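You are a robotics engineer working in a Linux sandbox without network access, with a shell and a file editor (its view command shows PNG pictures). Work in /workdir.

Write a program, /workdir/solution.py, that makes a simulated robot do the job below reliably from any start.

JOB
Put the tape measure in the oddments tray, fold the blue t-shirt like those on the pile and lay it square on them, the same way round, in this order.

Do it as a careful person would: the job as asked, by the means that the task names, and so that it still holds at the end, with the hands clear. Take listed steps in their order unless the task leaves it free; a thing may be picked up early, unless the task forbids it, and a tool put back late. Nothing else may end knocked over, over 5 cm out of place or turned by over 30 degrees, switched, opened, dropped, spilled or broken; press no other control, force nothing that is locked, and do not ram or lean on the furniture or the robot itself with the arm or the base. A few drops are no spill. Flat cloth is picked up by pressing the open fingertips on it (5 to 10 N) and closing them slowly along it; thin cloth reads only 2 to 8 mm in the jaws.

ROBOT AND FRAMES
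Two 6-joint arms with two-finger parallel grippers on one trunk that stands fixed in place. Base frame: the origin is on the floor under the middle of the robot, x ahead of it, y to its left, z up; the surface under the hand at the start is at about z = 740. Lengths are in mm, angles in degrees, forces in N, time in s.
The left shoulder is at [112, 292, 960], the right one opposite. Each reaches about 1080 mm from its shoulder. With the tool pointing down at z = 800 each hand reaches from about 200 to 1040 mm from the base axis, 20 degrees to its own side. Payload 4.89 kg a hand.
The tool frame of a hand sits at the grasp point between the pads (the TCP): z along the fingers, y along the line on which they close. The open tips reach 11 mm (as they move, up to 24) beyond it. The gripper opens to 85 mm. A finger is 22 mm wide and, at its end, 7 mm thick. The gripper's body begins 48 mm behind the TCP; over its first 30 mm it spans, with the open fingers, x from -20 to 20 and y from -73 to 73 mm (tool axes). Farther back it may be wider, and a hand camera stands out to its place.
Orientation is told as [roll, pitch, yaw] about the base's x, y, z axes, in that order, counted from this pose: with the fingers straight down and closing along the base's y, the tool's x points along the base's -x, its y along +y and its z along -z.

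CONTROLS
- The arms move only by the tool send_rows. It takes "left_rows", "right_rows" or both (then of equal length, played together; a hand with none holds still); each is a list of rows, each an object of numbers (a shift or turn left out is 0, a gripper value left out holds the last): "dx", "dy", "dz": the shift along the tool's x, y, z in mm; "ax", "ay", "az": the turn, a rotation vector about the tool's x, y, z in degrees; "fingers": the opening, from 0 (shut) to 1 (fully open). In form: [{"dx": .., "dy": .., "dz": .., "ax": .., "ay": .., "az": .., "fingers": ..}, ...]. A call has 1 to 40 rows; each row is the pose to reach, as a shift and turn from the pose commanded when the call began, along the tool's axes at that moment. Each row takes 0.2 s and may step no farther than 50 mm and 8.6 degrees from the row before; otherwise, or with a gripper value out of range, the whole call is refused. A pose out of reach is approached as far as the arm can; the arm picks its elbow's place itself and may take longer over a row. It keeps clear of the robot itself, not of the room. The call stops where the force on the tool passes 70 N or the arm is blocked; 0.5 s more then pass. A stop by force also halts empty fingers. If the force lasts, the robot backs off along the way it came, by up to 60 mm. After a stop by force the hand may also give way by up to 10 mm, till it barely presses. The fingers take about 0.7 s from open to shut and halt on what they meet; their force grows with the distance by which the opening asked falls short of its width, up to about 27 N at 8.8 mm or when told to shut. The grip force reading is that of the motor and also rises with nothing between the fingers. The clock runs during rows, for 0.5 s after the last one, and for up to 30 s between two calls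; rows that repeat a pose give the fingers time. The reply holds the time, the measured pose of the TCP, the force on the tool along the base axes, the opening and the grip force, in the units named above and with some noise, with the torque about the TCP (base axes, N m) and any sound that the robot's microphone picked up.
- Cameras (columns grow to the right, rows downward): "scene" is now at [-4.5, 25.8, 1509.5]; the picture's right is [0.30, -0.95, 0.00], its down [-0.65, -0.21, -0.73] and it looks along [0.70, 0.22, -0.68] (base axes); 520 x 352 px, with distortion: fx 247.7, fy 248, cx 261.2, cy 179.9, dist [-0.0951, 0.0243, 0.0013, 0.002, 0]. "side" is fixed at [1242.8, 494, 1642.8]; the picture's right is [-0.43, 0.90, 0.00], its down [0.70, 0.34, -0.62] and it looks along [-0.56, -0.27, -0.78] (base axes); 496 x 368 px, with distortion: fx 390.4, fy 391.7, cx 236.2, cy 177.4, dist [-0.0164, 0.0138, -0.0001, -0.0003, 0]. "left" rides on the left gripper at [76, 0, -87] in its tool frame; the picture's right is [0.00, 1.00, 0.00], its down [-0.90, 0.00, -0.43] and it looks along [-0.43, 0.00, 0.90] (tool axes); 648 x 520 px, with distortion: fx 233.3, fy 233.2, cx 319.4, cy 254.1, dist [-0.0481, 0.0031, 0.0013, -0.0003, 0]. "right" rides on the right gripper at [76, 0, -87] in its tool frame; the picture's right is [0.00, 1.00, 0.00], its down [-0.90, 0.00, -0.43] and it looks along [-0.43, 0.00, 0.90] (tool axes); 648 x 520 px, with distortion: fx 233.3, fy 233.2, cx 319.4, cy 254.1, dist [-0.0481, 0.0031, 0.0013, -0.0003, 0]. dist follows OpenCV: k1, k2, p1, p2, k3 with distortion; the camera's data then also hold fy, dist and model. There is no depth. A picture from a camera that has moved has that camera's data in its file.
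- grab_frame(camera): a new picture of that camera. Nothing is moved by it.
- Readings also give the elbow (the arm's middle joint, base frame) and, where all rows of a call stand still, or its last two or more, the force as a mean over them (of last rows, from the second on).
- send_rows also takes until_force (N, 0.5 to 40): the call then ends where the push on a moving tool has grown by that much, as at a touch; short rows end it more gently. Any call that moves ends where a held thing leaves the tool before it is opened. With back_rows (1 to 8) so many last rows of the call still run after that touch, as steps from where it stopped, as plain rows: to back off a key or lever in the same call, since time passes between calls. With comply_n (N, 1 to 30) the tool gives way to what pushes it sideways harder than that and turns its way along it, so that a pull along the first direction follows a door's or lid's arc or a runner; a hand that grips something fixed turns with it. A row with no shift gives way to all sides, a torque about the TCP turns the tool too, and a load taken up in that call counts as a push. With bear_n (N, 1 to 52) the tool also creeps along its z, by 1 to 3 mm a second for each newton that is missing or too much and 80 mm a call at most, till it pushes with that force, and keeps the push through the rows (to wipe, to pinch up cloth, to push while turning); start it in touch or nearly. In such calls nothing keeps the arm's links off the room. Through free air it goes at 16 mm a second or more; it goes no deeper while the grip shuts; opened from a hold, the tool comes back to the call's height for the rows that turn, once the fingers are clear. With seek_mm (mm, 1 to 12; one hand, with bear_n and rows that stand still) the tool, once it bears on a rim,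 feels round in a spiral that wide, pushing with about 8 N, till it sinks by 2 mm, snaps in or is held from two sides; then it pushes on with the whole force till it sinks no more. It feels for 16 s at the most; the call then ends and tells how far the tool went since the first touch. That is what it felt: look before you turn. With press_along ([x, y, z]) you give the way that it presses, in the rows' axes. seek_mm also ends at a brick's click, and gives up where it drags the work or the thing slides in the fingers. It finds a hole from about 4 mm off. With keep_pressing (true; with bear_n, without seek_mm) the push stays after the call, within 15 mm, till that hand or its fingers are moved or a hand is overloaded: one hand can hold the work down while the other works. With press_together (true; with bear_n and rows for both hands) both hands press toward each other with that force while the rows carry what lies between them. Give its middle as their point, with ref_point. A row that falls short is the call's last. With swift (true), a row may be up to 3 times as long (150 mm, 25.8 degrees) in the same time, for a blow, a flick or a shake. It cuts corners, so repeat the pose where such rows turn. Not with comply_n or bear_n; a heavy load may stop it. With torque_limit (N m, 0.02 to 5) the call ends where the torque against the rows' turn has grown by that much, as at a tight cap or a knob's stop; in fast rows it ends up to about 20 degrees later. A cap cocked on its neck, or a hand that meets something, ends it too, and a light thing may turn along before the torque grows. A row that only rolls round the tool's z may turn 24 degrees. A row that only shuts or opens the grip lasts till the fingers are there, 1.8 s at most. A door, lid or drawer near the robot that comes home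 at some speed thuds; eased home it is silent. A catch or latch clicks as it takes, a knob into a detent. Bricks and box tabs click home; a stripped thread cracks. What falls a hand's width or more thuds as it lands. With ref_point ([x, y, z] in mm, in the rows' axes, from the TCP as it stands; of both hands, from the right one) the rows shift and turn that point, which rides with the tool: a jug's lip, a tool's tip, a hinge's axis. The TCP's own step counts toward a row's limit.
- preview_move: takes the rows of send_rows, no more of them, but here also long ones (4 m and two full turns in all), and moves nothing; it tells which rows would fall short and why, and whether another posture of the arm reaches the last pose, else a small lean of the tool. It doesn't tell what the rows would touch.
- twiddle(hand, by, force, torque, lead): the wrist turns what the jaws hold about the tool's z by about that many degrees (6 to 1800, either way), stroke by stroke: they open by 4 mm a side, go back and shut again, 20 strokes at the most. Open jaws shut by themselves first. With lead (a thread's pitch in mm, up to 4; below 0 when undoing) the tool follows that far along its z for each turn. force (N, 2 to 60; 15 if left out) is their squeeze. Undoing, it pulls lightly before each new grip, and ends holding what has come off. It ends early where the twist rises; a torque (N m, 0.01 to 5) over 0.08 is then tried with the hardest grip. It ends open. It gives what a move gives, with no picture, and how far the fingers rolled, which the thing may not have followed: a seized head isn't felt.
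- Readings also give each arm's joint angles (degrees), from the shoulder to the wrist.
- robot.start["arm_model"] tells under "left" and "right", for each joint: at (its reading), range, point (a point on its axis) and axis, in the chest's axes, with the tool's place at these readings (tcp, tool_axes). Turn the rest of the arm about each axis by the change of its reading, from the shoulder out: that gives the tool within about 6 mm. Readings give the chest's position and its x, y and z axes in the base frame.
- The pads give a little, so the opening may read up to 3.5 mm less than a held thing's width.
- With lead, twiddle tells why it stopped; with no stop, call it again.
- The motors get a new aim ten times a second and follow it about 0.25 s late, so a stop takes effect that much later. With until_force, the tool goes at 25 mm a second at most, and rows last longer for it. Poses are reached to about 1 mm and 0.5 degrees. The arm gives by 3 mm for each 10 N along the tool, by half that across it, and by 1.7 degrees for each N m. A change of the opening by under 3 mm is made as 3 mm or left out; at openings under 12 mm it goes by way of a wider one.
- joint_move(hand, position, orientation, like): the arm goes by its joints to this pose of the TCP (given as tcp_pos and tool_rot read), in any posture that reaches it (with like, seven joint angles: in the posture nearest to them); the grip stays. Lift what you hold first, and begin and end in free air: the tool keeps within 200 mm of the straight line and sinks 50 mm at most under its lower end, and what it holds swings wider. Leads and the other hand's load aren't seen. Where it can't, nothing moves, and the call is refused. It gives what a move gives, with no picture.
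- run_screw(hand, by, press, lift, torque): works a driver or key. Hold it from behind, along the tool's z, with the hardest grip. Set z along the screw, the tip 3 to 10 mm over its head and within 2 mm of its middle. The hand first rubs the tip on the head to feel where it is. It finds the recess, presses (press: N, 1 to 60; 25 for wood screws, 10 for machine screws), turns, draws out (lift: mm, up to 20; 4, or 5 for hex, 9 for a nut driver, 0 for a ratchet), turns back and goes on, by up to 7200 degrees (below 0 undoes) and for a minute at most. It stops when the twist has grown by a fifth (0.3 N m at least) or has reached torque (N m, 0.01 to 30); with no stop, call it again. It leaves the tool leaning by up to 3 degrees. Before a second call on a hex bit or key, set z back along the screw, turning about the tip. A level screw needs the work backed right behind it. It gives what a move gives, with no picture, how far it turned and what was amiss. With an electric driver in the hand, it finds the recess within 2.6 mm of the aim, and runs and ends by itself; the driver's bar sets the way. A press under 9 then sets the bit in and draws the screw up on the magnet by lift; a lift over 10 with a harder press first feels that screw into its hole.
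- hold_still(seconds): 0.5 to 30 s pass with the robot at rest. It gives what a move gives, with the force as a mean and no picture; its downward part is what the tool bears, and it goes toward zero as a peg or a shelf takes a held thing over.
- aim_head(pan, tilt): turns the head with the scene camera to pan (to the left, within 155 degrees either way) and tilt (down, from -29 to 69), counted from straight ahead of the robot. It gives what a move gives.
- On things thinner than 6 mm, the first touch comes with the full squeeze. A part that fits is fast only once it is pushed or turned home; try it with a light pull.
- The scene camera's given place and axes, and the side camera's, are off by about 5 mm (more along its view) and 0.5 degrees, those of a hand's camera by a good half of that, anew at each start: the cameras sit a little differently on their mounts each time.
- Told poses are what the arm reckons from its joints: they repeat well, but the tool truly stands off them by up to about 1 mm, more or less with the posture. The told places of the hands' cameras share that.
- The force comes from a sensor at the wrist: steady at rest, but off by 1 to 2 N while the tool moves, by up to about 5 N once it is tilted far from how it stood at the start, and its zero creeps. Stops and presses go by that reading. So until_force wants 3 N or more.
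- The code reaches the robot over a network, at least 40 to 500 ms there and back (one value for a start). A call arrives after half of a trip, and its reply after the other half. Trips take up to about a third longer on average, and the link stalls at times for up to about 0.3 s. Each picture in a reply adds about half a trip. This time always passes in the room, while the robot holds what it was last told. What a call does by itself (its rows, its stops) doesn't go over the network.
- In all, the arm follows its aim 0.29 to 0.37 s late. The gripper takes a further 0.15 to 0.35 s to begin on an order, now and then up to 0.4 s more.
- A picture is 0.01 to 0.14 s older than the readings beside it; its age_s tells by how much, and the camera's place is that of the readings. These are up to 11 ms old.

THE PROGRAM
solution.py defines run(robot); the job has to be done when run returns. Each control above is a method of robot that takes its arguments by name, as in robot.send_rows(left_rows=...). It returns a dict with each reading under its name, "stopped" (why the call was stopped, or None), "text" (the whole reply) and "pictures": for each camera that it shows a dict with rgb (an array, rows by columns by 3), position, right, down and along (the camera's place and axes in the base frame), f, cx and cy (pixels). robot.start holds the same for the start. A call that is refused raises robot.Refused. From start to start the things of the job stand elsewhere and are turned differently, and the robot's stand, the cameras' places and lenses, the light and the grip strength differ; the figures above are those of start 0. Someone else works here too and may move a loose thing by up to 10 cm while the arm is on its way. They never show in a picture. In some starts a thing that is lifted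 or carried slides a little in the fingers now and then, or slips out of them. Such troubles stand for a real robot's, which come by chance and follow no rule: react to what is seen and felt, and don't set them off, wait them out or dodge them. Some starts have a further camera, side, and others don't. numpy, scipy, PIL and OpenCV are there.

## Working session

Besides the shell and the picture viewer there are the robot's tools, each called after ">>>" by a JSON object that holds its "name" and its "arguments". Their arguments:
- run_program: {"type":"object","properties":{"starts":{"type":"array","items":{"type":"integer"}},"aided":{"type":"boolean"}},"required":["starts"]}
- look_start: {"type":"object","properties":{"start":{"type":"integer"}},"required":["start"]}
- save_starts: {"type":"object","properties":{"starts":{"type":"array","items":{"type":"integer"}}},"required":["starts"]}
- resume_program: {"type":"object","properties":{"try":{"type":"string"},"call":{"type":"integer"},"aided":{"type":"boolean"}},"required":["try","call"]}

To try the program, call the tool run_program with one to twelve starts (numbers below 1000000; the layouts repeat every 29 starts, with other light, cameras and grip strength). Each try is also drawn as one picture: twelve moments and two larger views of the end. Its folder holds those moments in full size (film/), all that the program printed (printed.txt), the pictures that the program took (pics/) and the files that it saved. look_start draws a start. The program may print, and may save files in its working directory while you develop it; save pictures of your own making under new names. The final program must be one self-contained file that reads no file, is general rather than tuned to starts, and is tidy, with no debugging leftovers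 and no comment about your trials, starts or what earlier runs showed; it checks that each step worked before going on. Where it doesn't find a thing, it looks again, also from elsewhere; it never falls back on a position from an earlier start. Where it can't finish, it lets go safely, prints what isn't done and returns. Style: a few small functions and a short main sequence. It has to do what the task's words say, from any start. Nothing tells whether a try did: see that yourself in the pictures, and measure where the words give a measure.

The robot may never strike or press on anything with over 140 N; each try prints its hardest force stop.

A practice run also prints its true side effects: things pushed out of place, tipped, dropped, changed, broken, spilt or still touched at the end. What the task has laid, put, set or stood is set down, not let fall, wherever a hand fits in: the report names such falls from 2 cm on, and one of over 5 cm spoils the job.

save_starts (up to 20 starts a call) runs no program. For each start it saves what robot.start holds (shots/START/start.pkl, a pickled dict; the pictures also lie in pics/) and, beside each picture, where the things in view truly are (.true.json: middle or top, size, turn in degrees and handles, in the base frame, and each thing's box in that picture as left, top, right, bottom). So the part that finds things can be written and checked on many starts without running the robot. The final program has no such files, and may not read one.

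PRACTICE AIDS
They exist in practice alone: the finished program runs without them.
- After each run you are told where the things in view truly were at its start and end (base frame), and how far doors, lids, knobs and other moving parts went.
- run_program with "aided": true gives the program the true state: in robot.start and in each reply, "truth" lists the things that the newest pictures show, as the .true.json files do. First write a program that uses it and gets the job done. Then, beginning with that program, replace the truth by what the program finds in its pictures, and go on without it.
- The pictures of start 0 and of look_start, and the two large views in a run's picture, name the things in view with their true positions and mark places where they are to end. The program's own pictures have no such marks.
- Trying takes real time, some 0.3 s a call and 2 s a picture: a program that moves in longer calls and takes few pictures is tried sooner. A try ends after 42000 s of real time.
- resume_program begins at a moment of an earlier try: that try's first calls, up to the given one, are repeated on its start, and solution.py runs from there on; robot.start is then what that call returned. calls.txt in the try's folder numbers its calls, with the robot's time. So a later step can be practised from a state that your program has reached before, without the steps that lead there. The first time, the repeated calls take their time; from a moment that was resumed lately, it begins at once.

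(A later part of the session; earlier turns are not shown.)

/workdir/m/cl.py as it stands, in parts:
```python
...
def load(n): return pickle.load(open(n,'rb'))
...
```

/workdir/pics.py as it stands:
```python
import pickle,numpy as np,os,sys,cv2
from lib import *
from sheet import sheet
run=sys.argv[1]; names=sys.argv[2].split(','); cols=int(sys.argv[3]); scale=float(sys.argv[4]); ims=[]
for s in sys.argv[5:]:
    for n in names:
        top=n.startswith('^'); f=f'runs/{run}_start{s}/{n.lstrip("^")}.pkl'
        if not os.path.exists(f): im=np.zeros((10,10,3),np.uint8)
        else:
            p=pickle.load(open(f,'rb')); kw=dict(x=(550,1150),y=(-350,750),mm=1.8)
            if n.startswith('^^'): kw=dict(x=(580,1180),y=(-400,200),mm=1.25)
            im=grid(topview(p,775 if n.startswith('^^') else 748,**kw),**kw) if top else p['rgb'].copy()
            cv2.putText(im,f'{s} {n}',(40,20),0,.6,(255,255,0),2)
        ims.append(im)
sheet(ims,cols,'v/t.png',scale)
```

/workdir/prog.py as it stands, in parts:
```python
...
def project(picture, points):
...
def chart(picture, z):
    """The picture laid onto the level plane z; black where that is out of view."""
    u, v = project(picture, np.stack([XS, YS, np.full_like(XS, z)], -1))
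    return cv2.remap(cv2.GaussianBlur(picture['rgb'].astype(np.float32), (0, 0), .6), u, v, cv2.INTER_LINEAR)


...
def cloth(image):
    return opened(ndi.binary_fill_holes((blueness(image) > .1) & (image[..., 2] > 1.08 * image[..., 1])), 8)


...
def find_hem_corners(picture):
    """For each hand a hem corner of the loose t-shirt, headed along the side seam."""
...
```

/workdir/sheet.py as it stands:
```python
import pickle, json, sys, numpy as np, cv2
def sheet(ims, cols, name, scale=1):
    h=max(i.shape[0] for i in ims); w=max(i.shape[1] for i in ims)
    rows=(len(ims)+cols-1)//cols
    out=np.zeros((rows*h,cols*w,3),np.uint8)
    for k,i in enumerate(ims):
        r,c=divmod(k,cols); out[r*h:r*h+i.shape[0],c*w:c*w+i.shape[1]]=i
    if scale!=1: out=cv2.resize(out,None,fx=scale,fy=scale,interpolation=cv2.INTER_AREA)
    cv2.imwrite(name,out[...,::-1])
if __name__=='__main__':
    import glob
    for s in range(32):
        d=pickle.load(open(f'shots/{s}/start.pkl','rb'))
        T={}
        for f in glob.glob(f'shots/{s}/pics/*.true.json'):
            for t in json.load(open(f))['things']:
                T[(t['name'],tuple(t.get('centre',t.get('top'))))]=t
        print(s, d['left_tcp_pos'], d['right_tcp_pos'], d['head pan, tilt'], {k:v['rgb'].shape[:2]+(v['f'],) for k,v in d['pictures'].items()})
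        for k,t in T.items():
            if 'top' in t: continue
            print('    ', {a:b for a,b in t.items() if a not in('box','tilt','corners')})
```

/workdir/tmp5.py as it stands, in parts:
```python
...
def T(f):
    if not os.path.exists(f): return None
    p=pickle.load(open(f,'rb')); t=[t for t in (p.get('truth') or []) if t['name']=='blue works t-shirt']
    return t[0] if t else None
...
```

View /workdir/v/t.png

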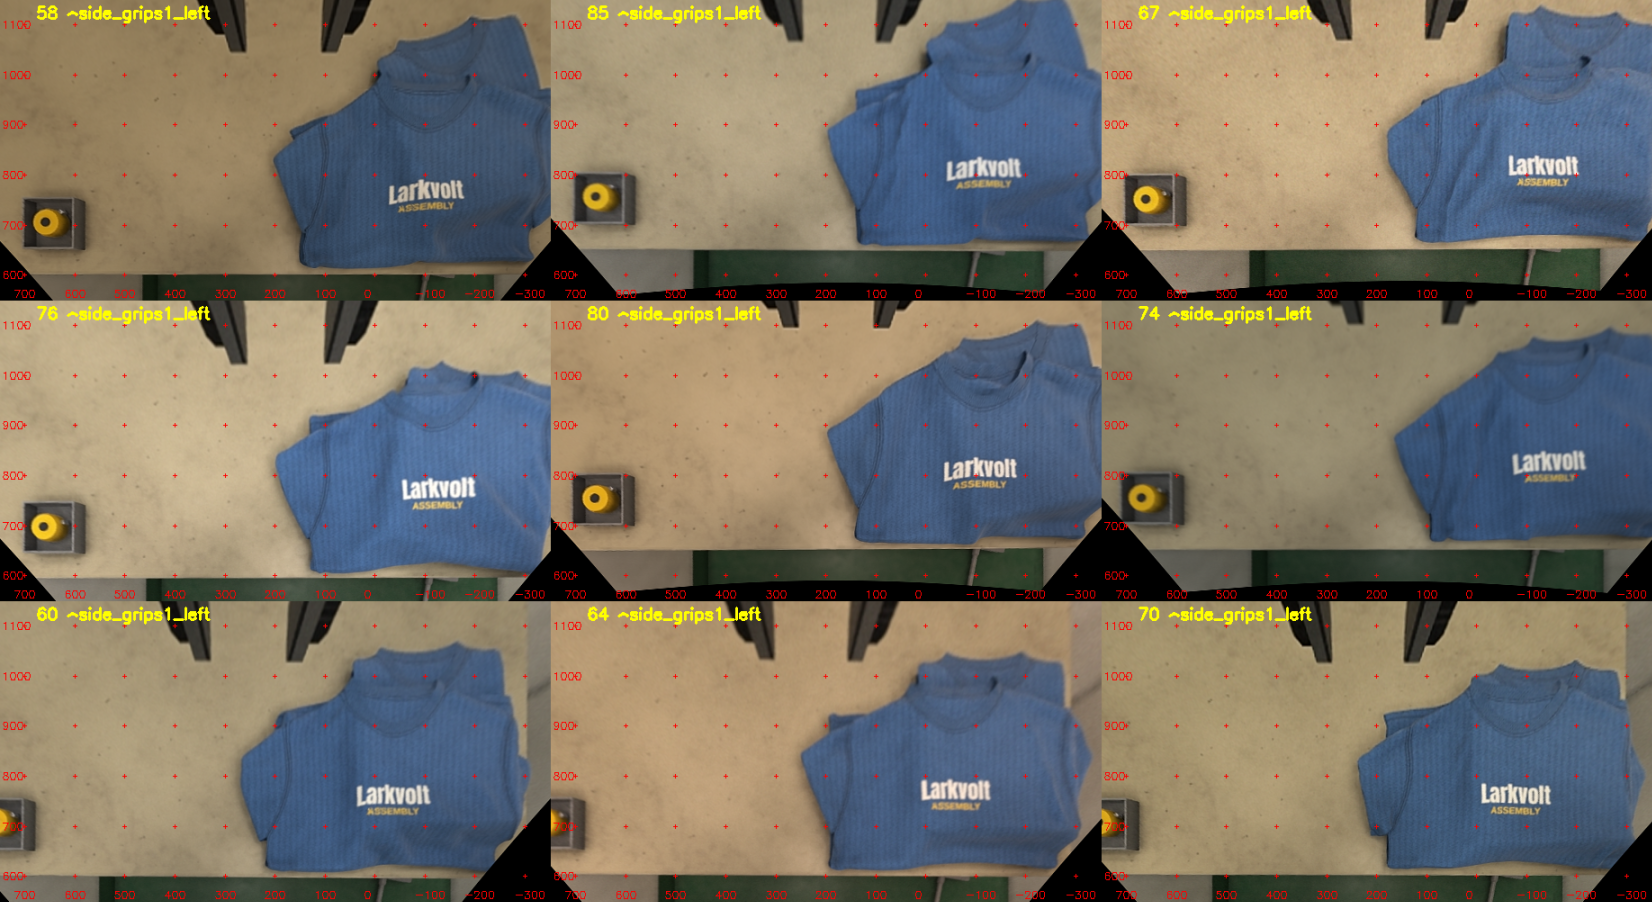

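```bash
cd /workdir; cat > tmp6.py <<'E'
import pickle,glob,numpy as np,cv2,prog
from prog import *
from sheet import sheet
ims=[]
for f in ['runs/012_start77/survey2_left.pkl','runs/012_start77/survey3_left.pkl','runs/012_start64/survey3_left.pkl','runs/012_start72/survey2_left.pkl','runs/012_start60/survey2_left.pkl','runs/012_start58/survey2_left.pkl']:
    p=pickle.load(open(f,'rb')); im=chart(p,742); m=cloth(im); c=find_hem_corners(p)
    im=im.clip(0,255).astype(np.uint8).copy()
    cs,_=cv2.findContours(m.astype(np.uint8),cv2.RETR_EXTERNAL,cv2.CHAIN_APPROX_NONE); cv2.drawContours(im,cs,-1,(255,0,0),1)
    for b in (c or {}).values(): cv2.circle(im,(int((b.middle[1]+480)/2),int((b.middle[0]-480)/2)),4,(0,255,0),-1)
    ims.append(np.ascontiguousarray(im[::-1,::-1][:,100:600]))
sheet(ims,3,'v/t.png',1.1)
E
python3 tmp6.py; grep -hE "gap (1\.[0-9]|2\.[0-4])@" runs/0{06,07,08,09,10,11}_start*/log.txt | cut -c1-170 | head -40
```

```text
pinch t=148.4  l [634, 80, 748] lean 18 F[0, 0, 6] gap 2.3@27.3 | r [878, 80, 744] lean 10 F[-2, 1, 4] gap 4.8@5.1
again t=150.6  l [634, 80, 748] lean 18 F[-1, 0, 6] gap 2.3@26.7 | r [878, 80, 745] lean 10 F[0, 0, 1] gap 3.1@26.8
line t=155.7  l [731, -171, 1286] lean 40 F[1, -1, 0] gap 2.3@27.0 | r [959, -96, 1284] lean 60 F[-2, 3, -2] gap 3.1@26.8
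half t=159.4  l [787, -353, 1059] lean 51 F[0, -1, 1] gap 2.3@26.8 | r [1021, -275, 1059] lean 46 F[-1, 3, 0] gap 3.1@26.7
landed t=163.4  l [705, -96, 801] lean 30 F[-1, -1, 1] gap 2.3@26.5 | r [933, -19, 801] lean 16 F[0, 1, 0] gap 3.1@26.4
pinch t=88.4  l [995, 426, 744] lean 5 F[0, -1, 6] gap 2.1@39.6 | r [987, 10, 748] lean 25 F[0, 1, 6] gap 3.6@4.8
again t=95.4  l [995, 426, 744] lean 5 F[-1, -1, 6] gap 2.1@39.6 | r [987, 11, 748] lean 25 F[1, 1, 3] gap 3.1@4.7
again t=97.6  l [995, 426, 744] lean 5 F[-1, -1, 6] gap 2.1@39.8 | r [987, 11, 748] lean 25 F[1, 2, 3] gap 2.3@42.0
fhang t=102.6  l [1023, 107, 1165] lean 49 F[1, -2, -2] gap 2.1@39.4 | r [1022, -304, 1165] lean 45 F[1, 2, 2] gap 2.1@41.7
flipped t=107.1  l [675, 110, 759] lean 20 F[0, -1, 0] gap 2.1@39.8 | r [677, -301, 758] lean 20 F[1, 1, 2] gap 2.1@41.9
pinch t=65.3  l [951, 475, 745] lean 0 F[-1, -1, 6] gap 2.2@21.0 | r [947, 56, 748] lean 21 F[-1, -1, 7] gap 2.2@9.5
again t=68.0  l [952, 475, 745] lean 0 F[-1, -1, 6] gap 2.2@21.2 | r [947, 56, 748] lean 21 F[0, 0, 2] gap 2.2@29.6
fhang t=74.0  l [1019, 1, 1168] lean 65 F[-5, 1, 2] gap 2.2@21.0 | r [1023, -411, 1167] lean 45 F[0, 0, 2] gap 2.2@29.7
flipped t=78.3  l [709, 1, 760] lean 20 F[0, -1, 3] gap 2.2@21.7 | r [710, -411, 759] lean 20 F[1, 0, 1] gap 2.2@30.0
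again t=107.5  l [716, -62, 785] lean 18 F[-1, -1, 1] gap 4.3@5.0 | r [960, -60, 784] lean 13 F[1, -1, 3] gap 2.2@29.8
line t=111.7  l [701, -122, 1286] lean 41 F[-2, 0, 0] gap 4.0@4.2 | r [943, -89, 1286] lean 55 F[1, -5, 1] gap 2.2@30.0
half t=115.1  l [726, -309, 1059] lean 40 F[-2, 1, 1] gap 4.0@4.1 | r [970, -274, 1059] lean 37 F[2, -3, 0] gap 2.2@29.7
landed t=118.6  l [689, -41, 802] lean 30 F[-2, 0, 1] gap 4.0@4.8 | r [931, -6, 801] lean 15 F[1, -2, 0] gap 2.2@29.4
again t=131.3  l [634, 186, 747] lean 18 F[-1, 0, 1] gap 2.6@20.9 | r [879, 190, 747] lean 25 F[0, 0, 0] gap 1.9@20.5
line t=136.2  l [721, 17, 1282] lean 40 F[-1, 1, -2] gap 2.6@20.5 | r [962, -7, 1281] lean 59 F[1, -2, -1] gap 1.9@20.8
half t=139.8  l [696, -169, 1059] lean 41 F[-2, 2, -1] gap 2.6@21.0 | r [941, -196, 1058] lean 38 F[0, -1, 0] gap 1.9@20.7
landed t=143.8  l [727, 101, 802] lean 30 F[-1, 1, -1] gap 2.6@20.7 | r [969, 71, 800] lean 30 F[0, -1, 0] gap 1.9@21.2
pinch t=78.8  l [747, 458, 742] lean 0 F[-1, 0, 6] gap 4.0@10.1 | r [760, 45, 743] lean 0 F[-1, 1, 6] gap 2.0@44.2
again t=81.5  l [747, 457, 743] lean 0 F[0, -1, 2] gap 3.5@43.8 | r [760, 45, 743] lean 0 F[-1, 1, 6] gap 2.0@43.7
hang t=87.0  l [614, 455, 1427] lean 45 F[-1, 1, -1] gap 3.3@43.5 | r [615, 8, 1427] lean 45 F[-1, 3, -2] gap 2.0@43.7
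turn t=91.7  l [979, 462, 1021] lean 45 F[-1, 0, -1] gap 3.3@43.4 | r [980, 9, 1021] lean 45 F[-1, 3, 0] gap 2.0@43.9
hem t=96.3  l [698, 459, 757] lean 20 F[0, 0, 0] gap 3.3@43.9 | r [698, 10, 757] lean 20 F[0, 2, 0] gap 2.0@43.9
again t=122.0  l [945, 443, 746] lean 0 F[0, -1, 2] gap 4.0@9.4 | r [933, 25, 749] lean 15 F[-1, 2, 1] gap 2.4@43.4
again t=128.6  l [945, 443, 746] lean 0 F[0, -1, 3] gap 4.0@6.1 | r [933, 25, 749] lean 15 F[0, 1, 1] gap 2.4@44.2
fhang t=134.1  l [1030, 132, 1163] lean 49 F[-1, 2, -1] gap 3.5@4.7 | r [1032, -280, 1162] lean 45 F[-2, 2, -2] gap 2.0@43.6
flipped t=139.8  l [630, 134, 758] lean 20 F[0, 1, 1] gap 3.5@4.4 | r [630, -276, 797] lean 20 F[0, 1, 0] gap 2.0@43.4
again t=98.9  l [926, 525, 745] lean 0 F[-1, -1, 1] gap 3.6@10.3 | r [928, 108, 748] lean 24 F[0, 1, 2] gap 2.4@29.5
again t=100.9  l [927, 525, 745] lean 0 F[-1, -1, 2] gap 3.2@29.5 | r [928, 108, 748] lean 24 F[0, 1, 2] gap 2.4@29.8
fhang t=106.1  l [1029, 198, 1164] lean 45 F[3, 1, 0] gap 3.2@29.7 | r [1028, -212, 1167] lean 45 F[0, 2, 0] gap 2.0@29.8
flipped t=111.1  l [628, 200, 758] lean 20 F[2, 0, 1] gap 3.2@30.1 | r [628, -215, 759] lean 20 F[1, 1, 1] gap 2.0@29.8
pinch t=71.1  l [913, 497, 746] lean 1 F[0, -1, 5] gap 2.1@42.6 | r [928, 82, 747] lean 20 F[-1, 0, 7] gap 2.9@43.1
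fhang t=76.8  l [1040, 37, 1164] lean 62 F[-1, -3, -4] gap 2.1@43.3 | r [1040, -375, 1164] lean 45 F[-1, 2, -1] gap 2.9@42.3
flipped t=81.4  l [641, 37, 797] lean 20 F[1, -2, -1] gap 2.1@43.2 | r [638, -373, 759] lean 20 F[1, 1, 0] gap 2.9@42.9
pinch t=100.5  l [647, -26, 786] lean 18 F[-1, -1, 9] gap 2.3@42.8 | r [887, -24, 783] lean 10 F[-1, 0, 9] gap 3.9@4.9
again t=102.5  l [647, -26, 786] lean 18 F[-1, -1, 10] gap 2.3@42.9 | r [887, -24, 783] lean 10 F[0, 1, 9] gap 2.3@42.9
```

View /workdir/v/t.png

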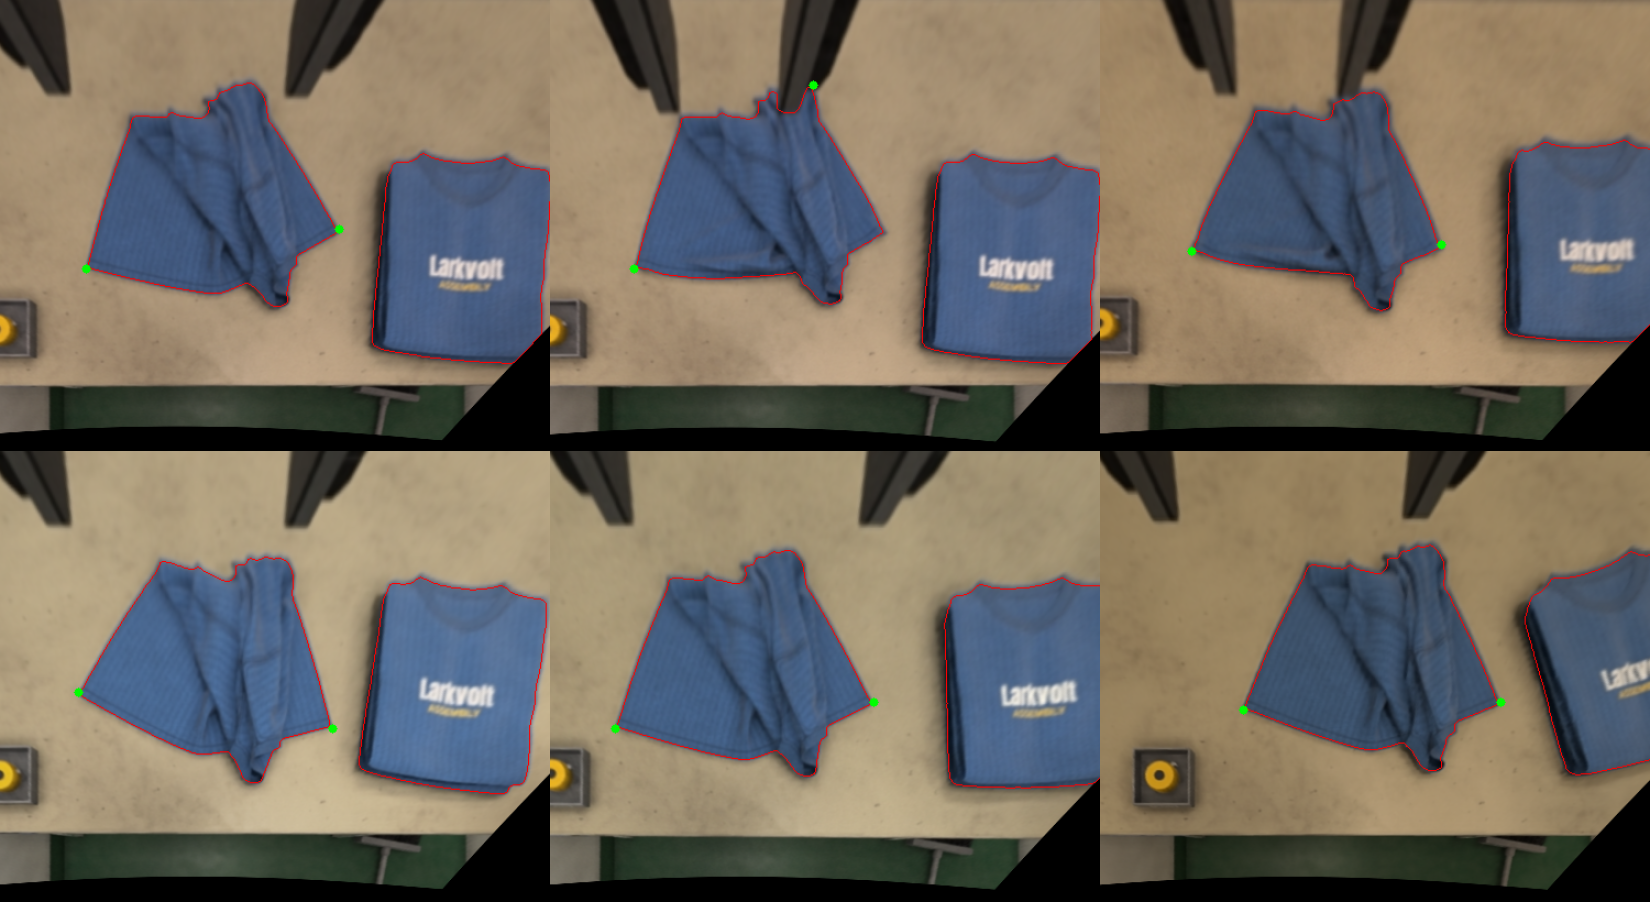

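```bash
cd /workdir; for s in 85 67 60 76; do grep -E '^    [fghkm] ' runs/012_start$s/log.txt | cut -c1-150; done; python3 pics.py 012 g,h,k,m 4 .85 85 67 60
```

```text
    f {'own_corners': [[961.0, 122.0, 742.0], [988.0, -305.0, 780.0], [878.0, -361.0, 742.0], [890.0, 140.0, 745.0]], 'neck': [998.0, -62.0, 784.0], '
    g {'own_corners': [[1055.0, -67.0, 1288.0], [1047.0, -45.0, 929.0], [986.0, -157.0, 816.0], [929.0, -95.0, 1150.0]], 'neck': [1083.0, -109.0, 1183
    h {'own_corners': [[1135.0, -238.0, 1054.0], [1097.0, -136.0, 785.0], [994.0, -160.0, 780.0], [1004.0, -275.0, 927.0]], 'neck': [1162.0, -271.0, 9
    k {'own_corners': [[1059.0, 10.0, 779.0], [1098.0, -133.0, 781.0], [994.0, -160.0, 780.0], [987.0, -151.0, 793.0]], 'neck': [1118.0, -100.0, 790.0
    m {'own_corners': [[1053.0, 17.0, 772.0], [1098.0, -133.0, 781.0], [994.0, -160.0, 780.0], [987.0, -151.0, 794.0]], 'neck': [1121.0, -103.0, 785.0
    f {'own_corners': [[979.0, 48.0, 763.0], [969.0, -323.0, 774.0], [902.0, -342.0, 741.0], [858.0, 121.0, 741.0]], 'neck': [991.0, -76.0, 783.0], 't
    g {'own_corners': [[1099.0, -124.0, 1279.0], [1092.0, -129.0, 914.0], [973.0, -170.0, 806.0], [964.0, -95.0, 1134.0]], 'neck': [1090.0, -157.0, 11
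    h {'own_corners': [[1065.0, -302.0, 1052.0], [1077.0, -213.0, 789.0], [972.0, -176.0, 782.0], [943.0, -291.0, 914.0]], 'neck': [1071.0, -335.0, 95
    k {'own_corners': [[1096.0, -45.0, 778.0], [1079.0, -205.0, 781.0], [972.0, -175.0, 780.0], [961.0, -179.0, 799.0]], 'neck': [1088.0, -171.0, 787.
    m {'own_corners': [[1096.0, -44.0, 780.0], [1080.0, -206.0, 781.0], [972.0, -175.0, 780.0], [960.0, -180.0, 799.0]], 'neck': [1089.0, -174.0, 785.
    f {'own_corners': [[928.0, 171.0, 745.0], [940.0, -222.0, 779.0], [833.0, -258.0, 741.0], [809.0, 199.0, 746.0]], 'neck': [953.0, 28.0, 784.0], 't
    g {'own_corners': [[1030.0, -14.0, 1242.0], [1034.0, -13.0, 910.0], [932.0, -65.0, 811.0], [892.0, -16.0, 1133.0]], 'neck': [1043.0, -46.0, 1176.0
    h {'own_corners': [[1031.0, -191.0, 1023.0], [1023.0, -71.0, 787.0], [933.0, -80.0, 784.0], [899.0, -202.0, 916.0]], 'neck': [1050.0, -214.0, 959.
    k {'own_corners': [[1025.0, 17.0, 781.0], [1023.0, -64.0, 780.0], [933.0, -80.0, 784.0], [900.0, -88.0, 804.0]], 'neck': [1040.0, -54.0, 795.0], '
    m {'own_corners': [[1025.0, 18.0, 781.0], [1023.0, -64.0, 780.0], [933.0, -80.0, 784.0], [900.0, -89.0, 804.0]], 'neck': [1042.0, -58.0, 795.0], '
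    f {'own_corners': [[933.0, 57.0, 749.0], [926.0, -316.0, 794.0], [855.0, -336.0, 742.0], [837.0, 108.0, 741.0]], 'neck': [954.0, -56.0, 781.0], 't
    g {'own_corners': [[987.0, -149.0, 1245.0], [990.0, -148.0, 916.0], [876.0, -156.0, 809.0], [871.0, -106.0, 1126.0]], 'neck': [996.0, -162.0, 1176
    h {'own_corners': [[957.0, -334.0, 1027.0], [970.0, -242.0, 781.0], [868.0, -176.0, 780.0], [840.0, -288.0, 910.0]], 'neck': [969.0, -339.0, 963.0
    k {'own_corners': [[992.0, -103.0, 784.0], [968.0, -242.0, 780.0], [866.0, -176.0, 780.0], [854.0, -191.0, 795.0]], 'neck': [995.0, -181.0, 783.0]
    m {'own_corners': [[992.0, -105.0, 781.0], [968.0, -242.0, 781.0], [866.0, -176.0, 780.0], [854.0, -192.0, 794.0]], 'neck': [994.0, -182.0, 781.0]
```

View /workdir/v/t.png

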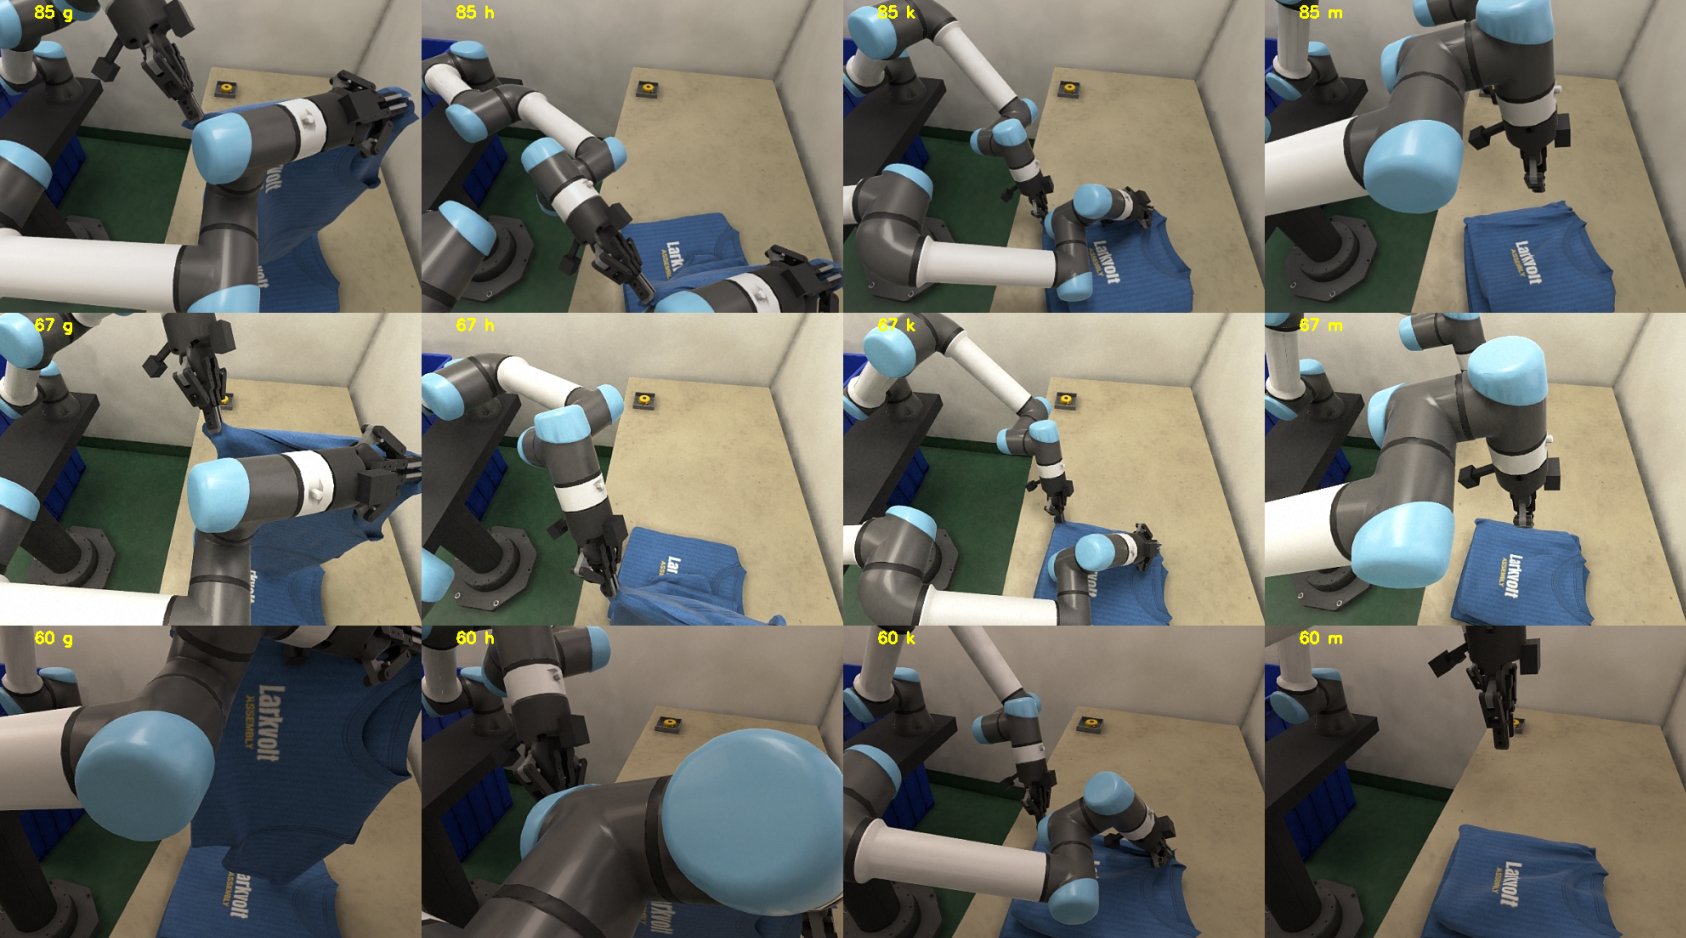

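```bash
cd /workdir; ls runs/012_start64/film; python3 - <<'E'
import pickle,numpy as np,cv2
from prog import project
from sheet import sheet
ims=[]
for s in (58,85,67,76,80,60,64,70):
    for n in ('inspect1_left','m'):
        p=pickle.load(open(f'runs/012_start{s}/{n}.pkl','rb'))
        t=[t for t in pickle.load(open(f'runs/012_start{s}/inspect1_right.pkl','rb'))['truth'] if t['name']=='blue works t-shirt'][0]
        c=np.array(t['centre']); P=c+np.array([[a,b,z] for a in(-230,230) for b in(-200,200) for z in(-50,50)])
        u,v=project(p,P); h,w=p['rgb'].shape[:2]
        im=p['rgb'][max(0,int(v.min())):min(h,int(v.max())),max(0,int(u.min())):min(w,int(u.max()))]
        k=400/max(im.shape); im=cv2.resize(im,None,fx=k,fy=k,interpolation=cv2.INTER_CUBIC)
        im=(im*min(1.7,225/np.percentile(im,98))).clip(0,255).astype(np.uint8)
        cv2.putText(im,f'{s}',(5,20),0,.7,(255,255,0),2); ims.append(im)
sheet(ims,4,'v/t.png',1.05)
E
```

```text
00_0s.png
01_14s.png
02_29s.png
03_41s.png
04_54s.png
05_69s.png
06_91s.png
07_106s.png
08_120s.png
09_137s.png
10_152s.png
11_161s.png
```

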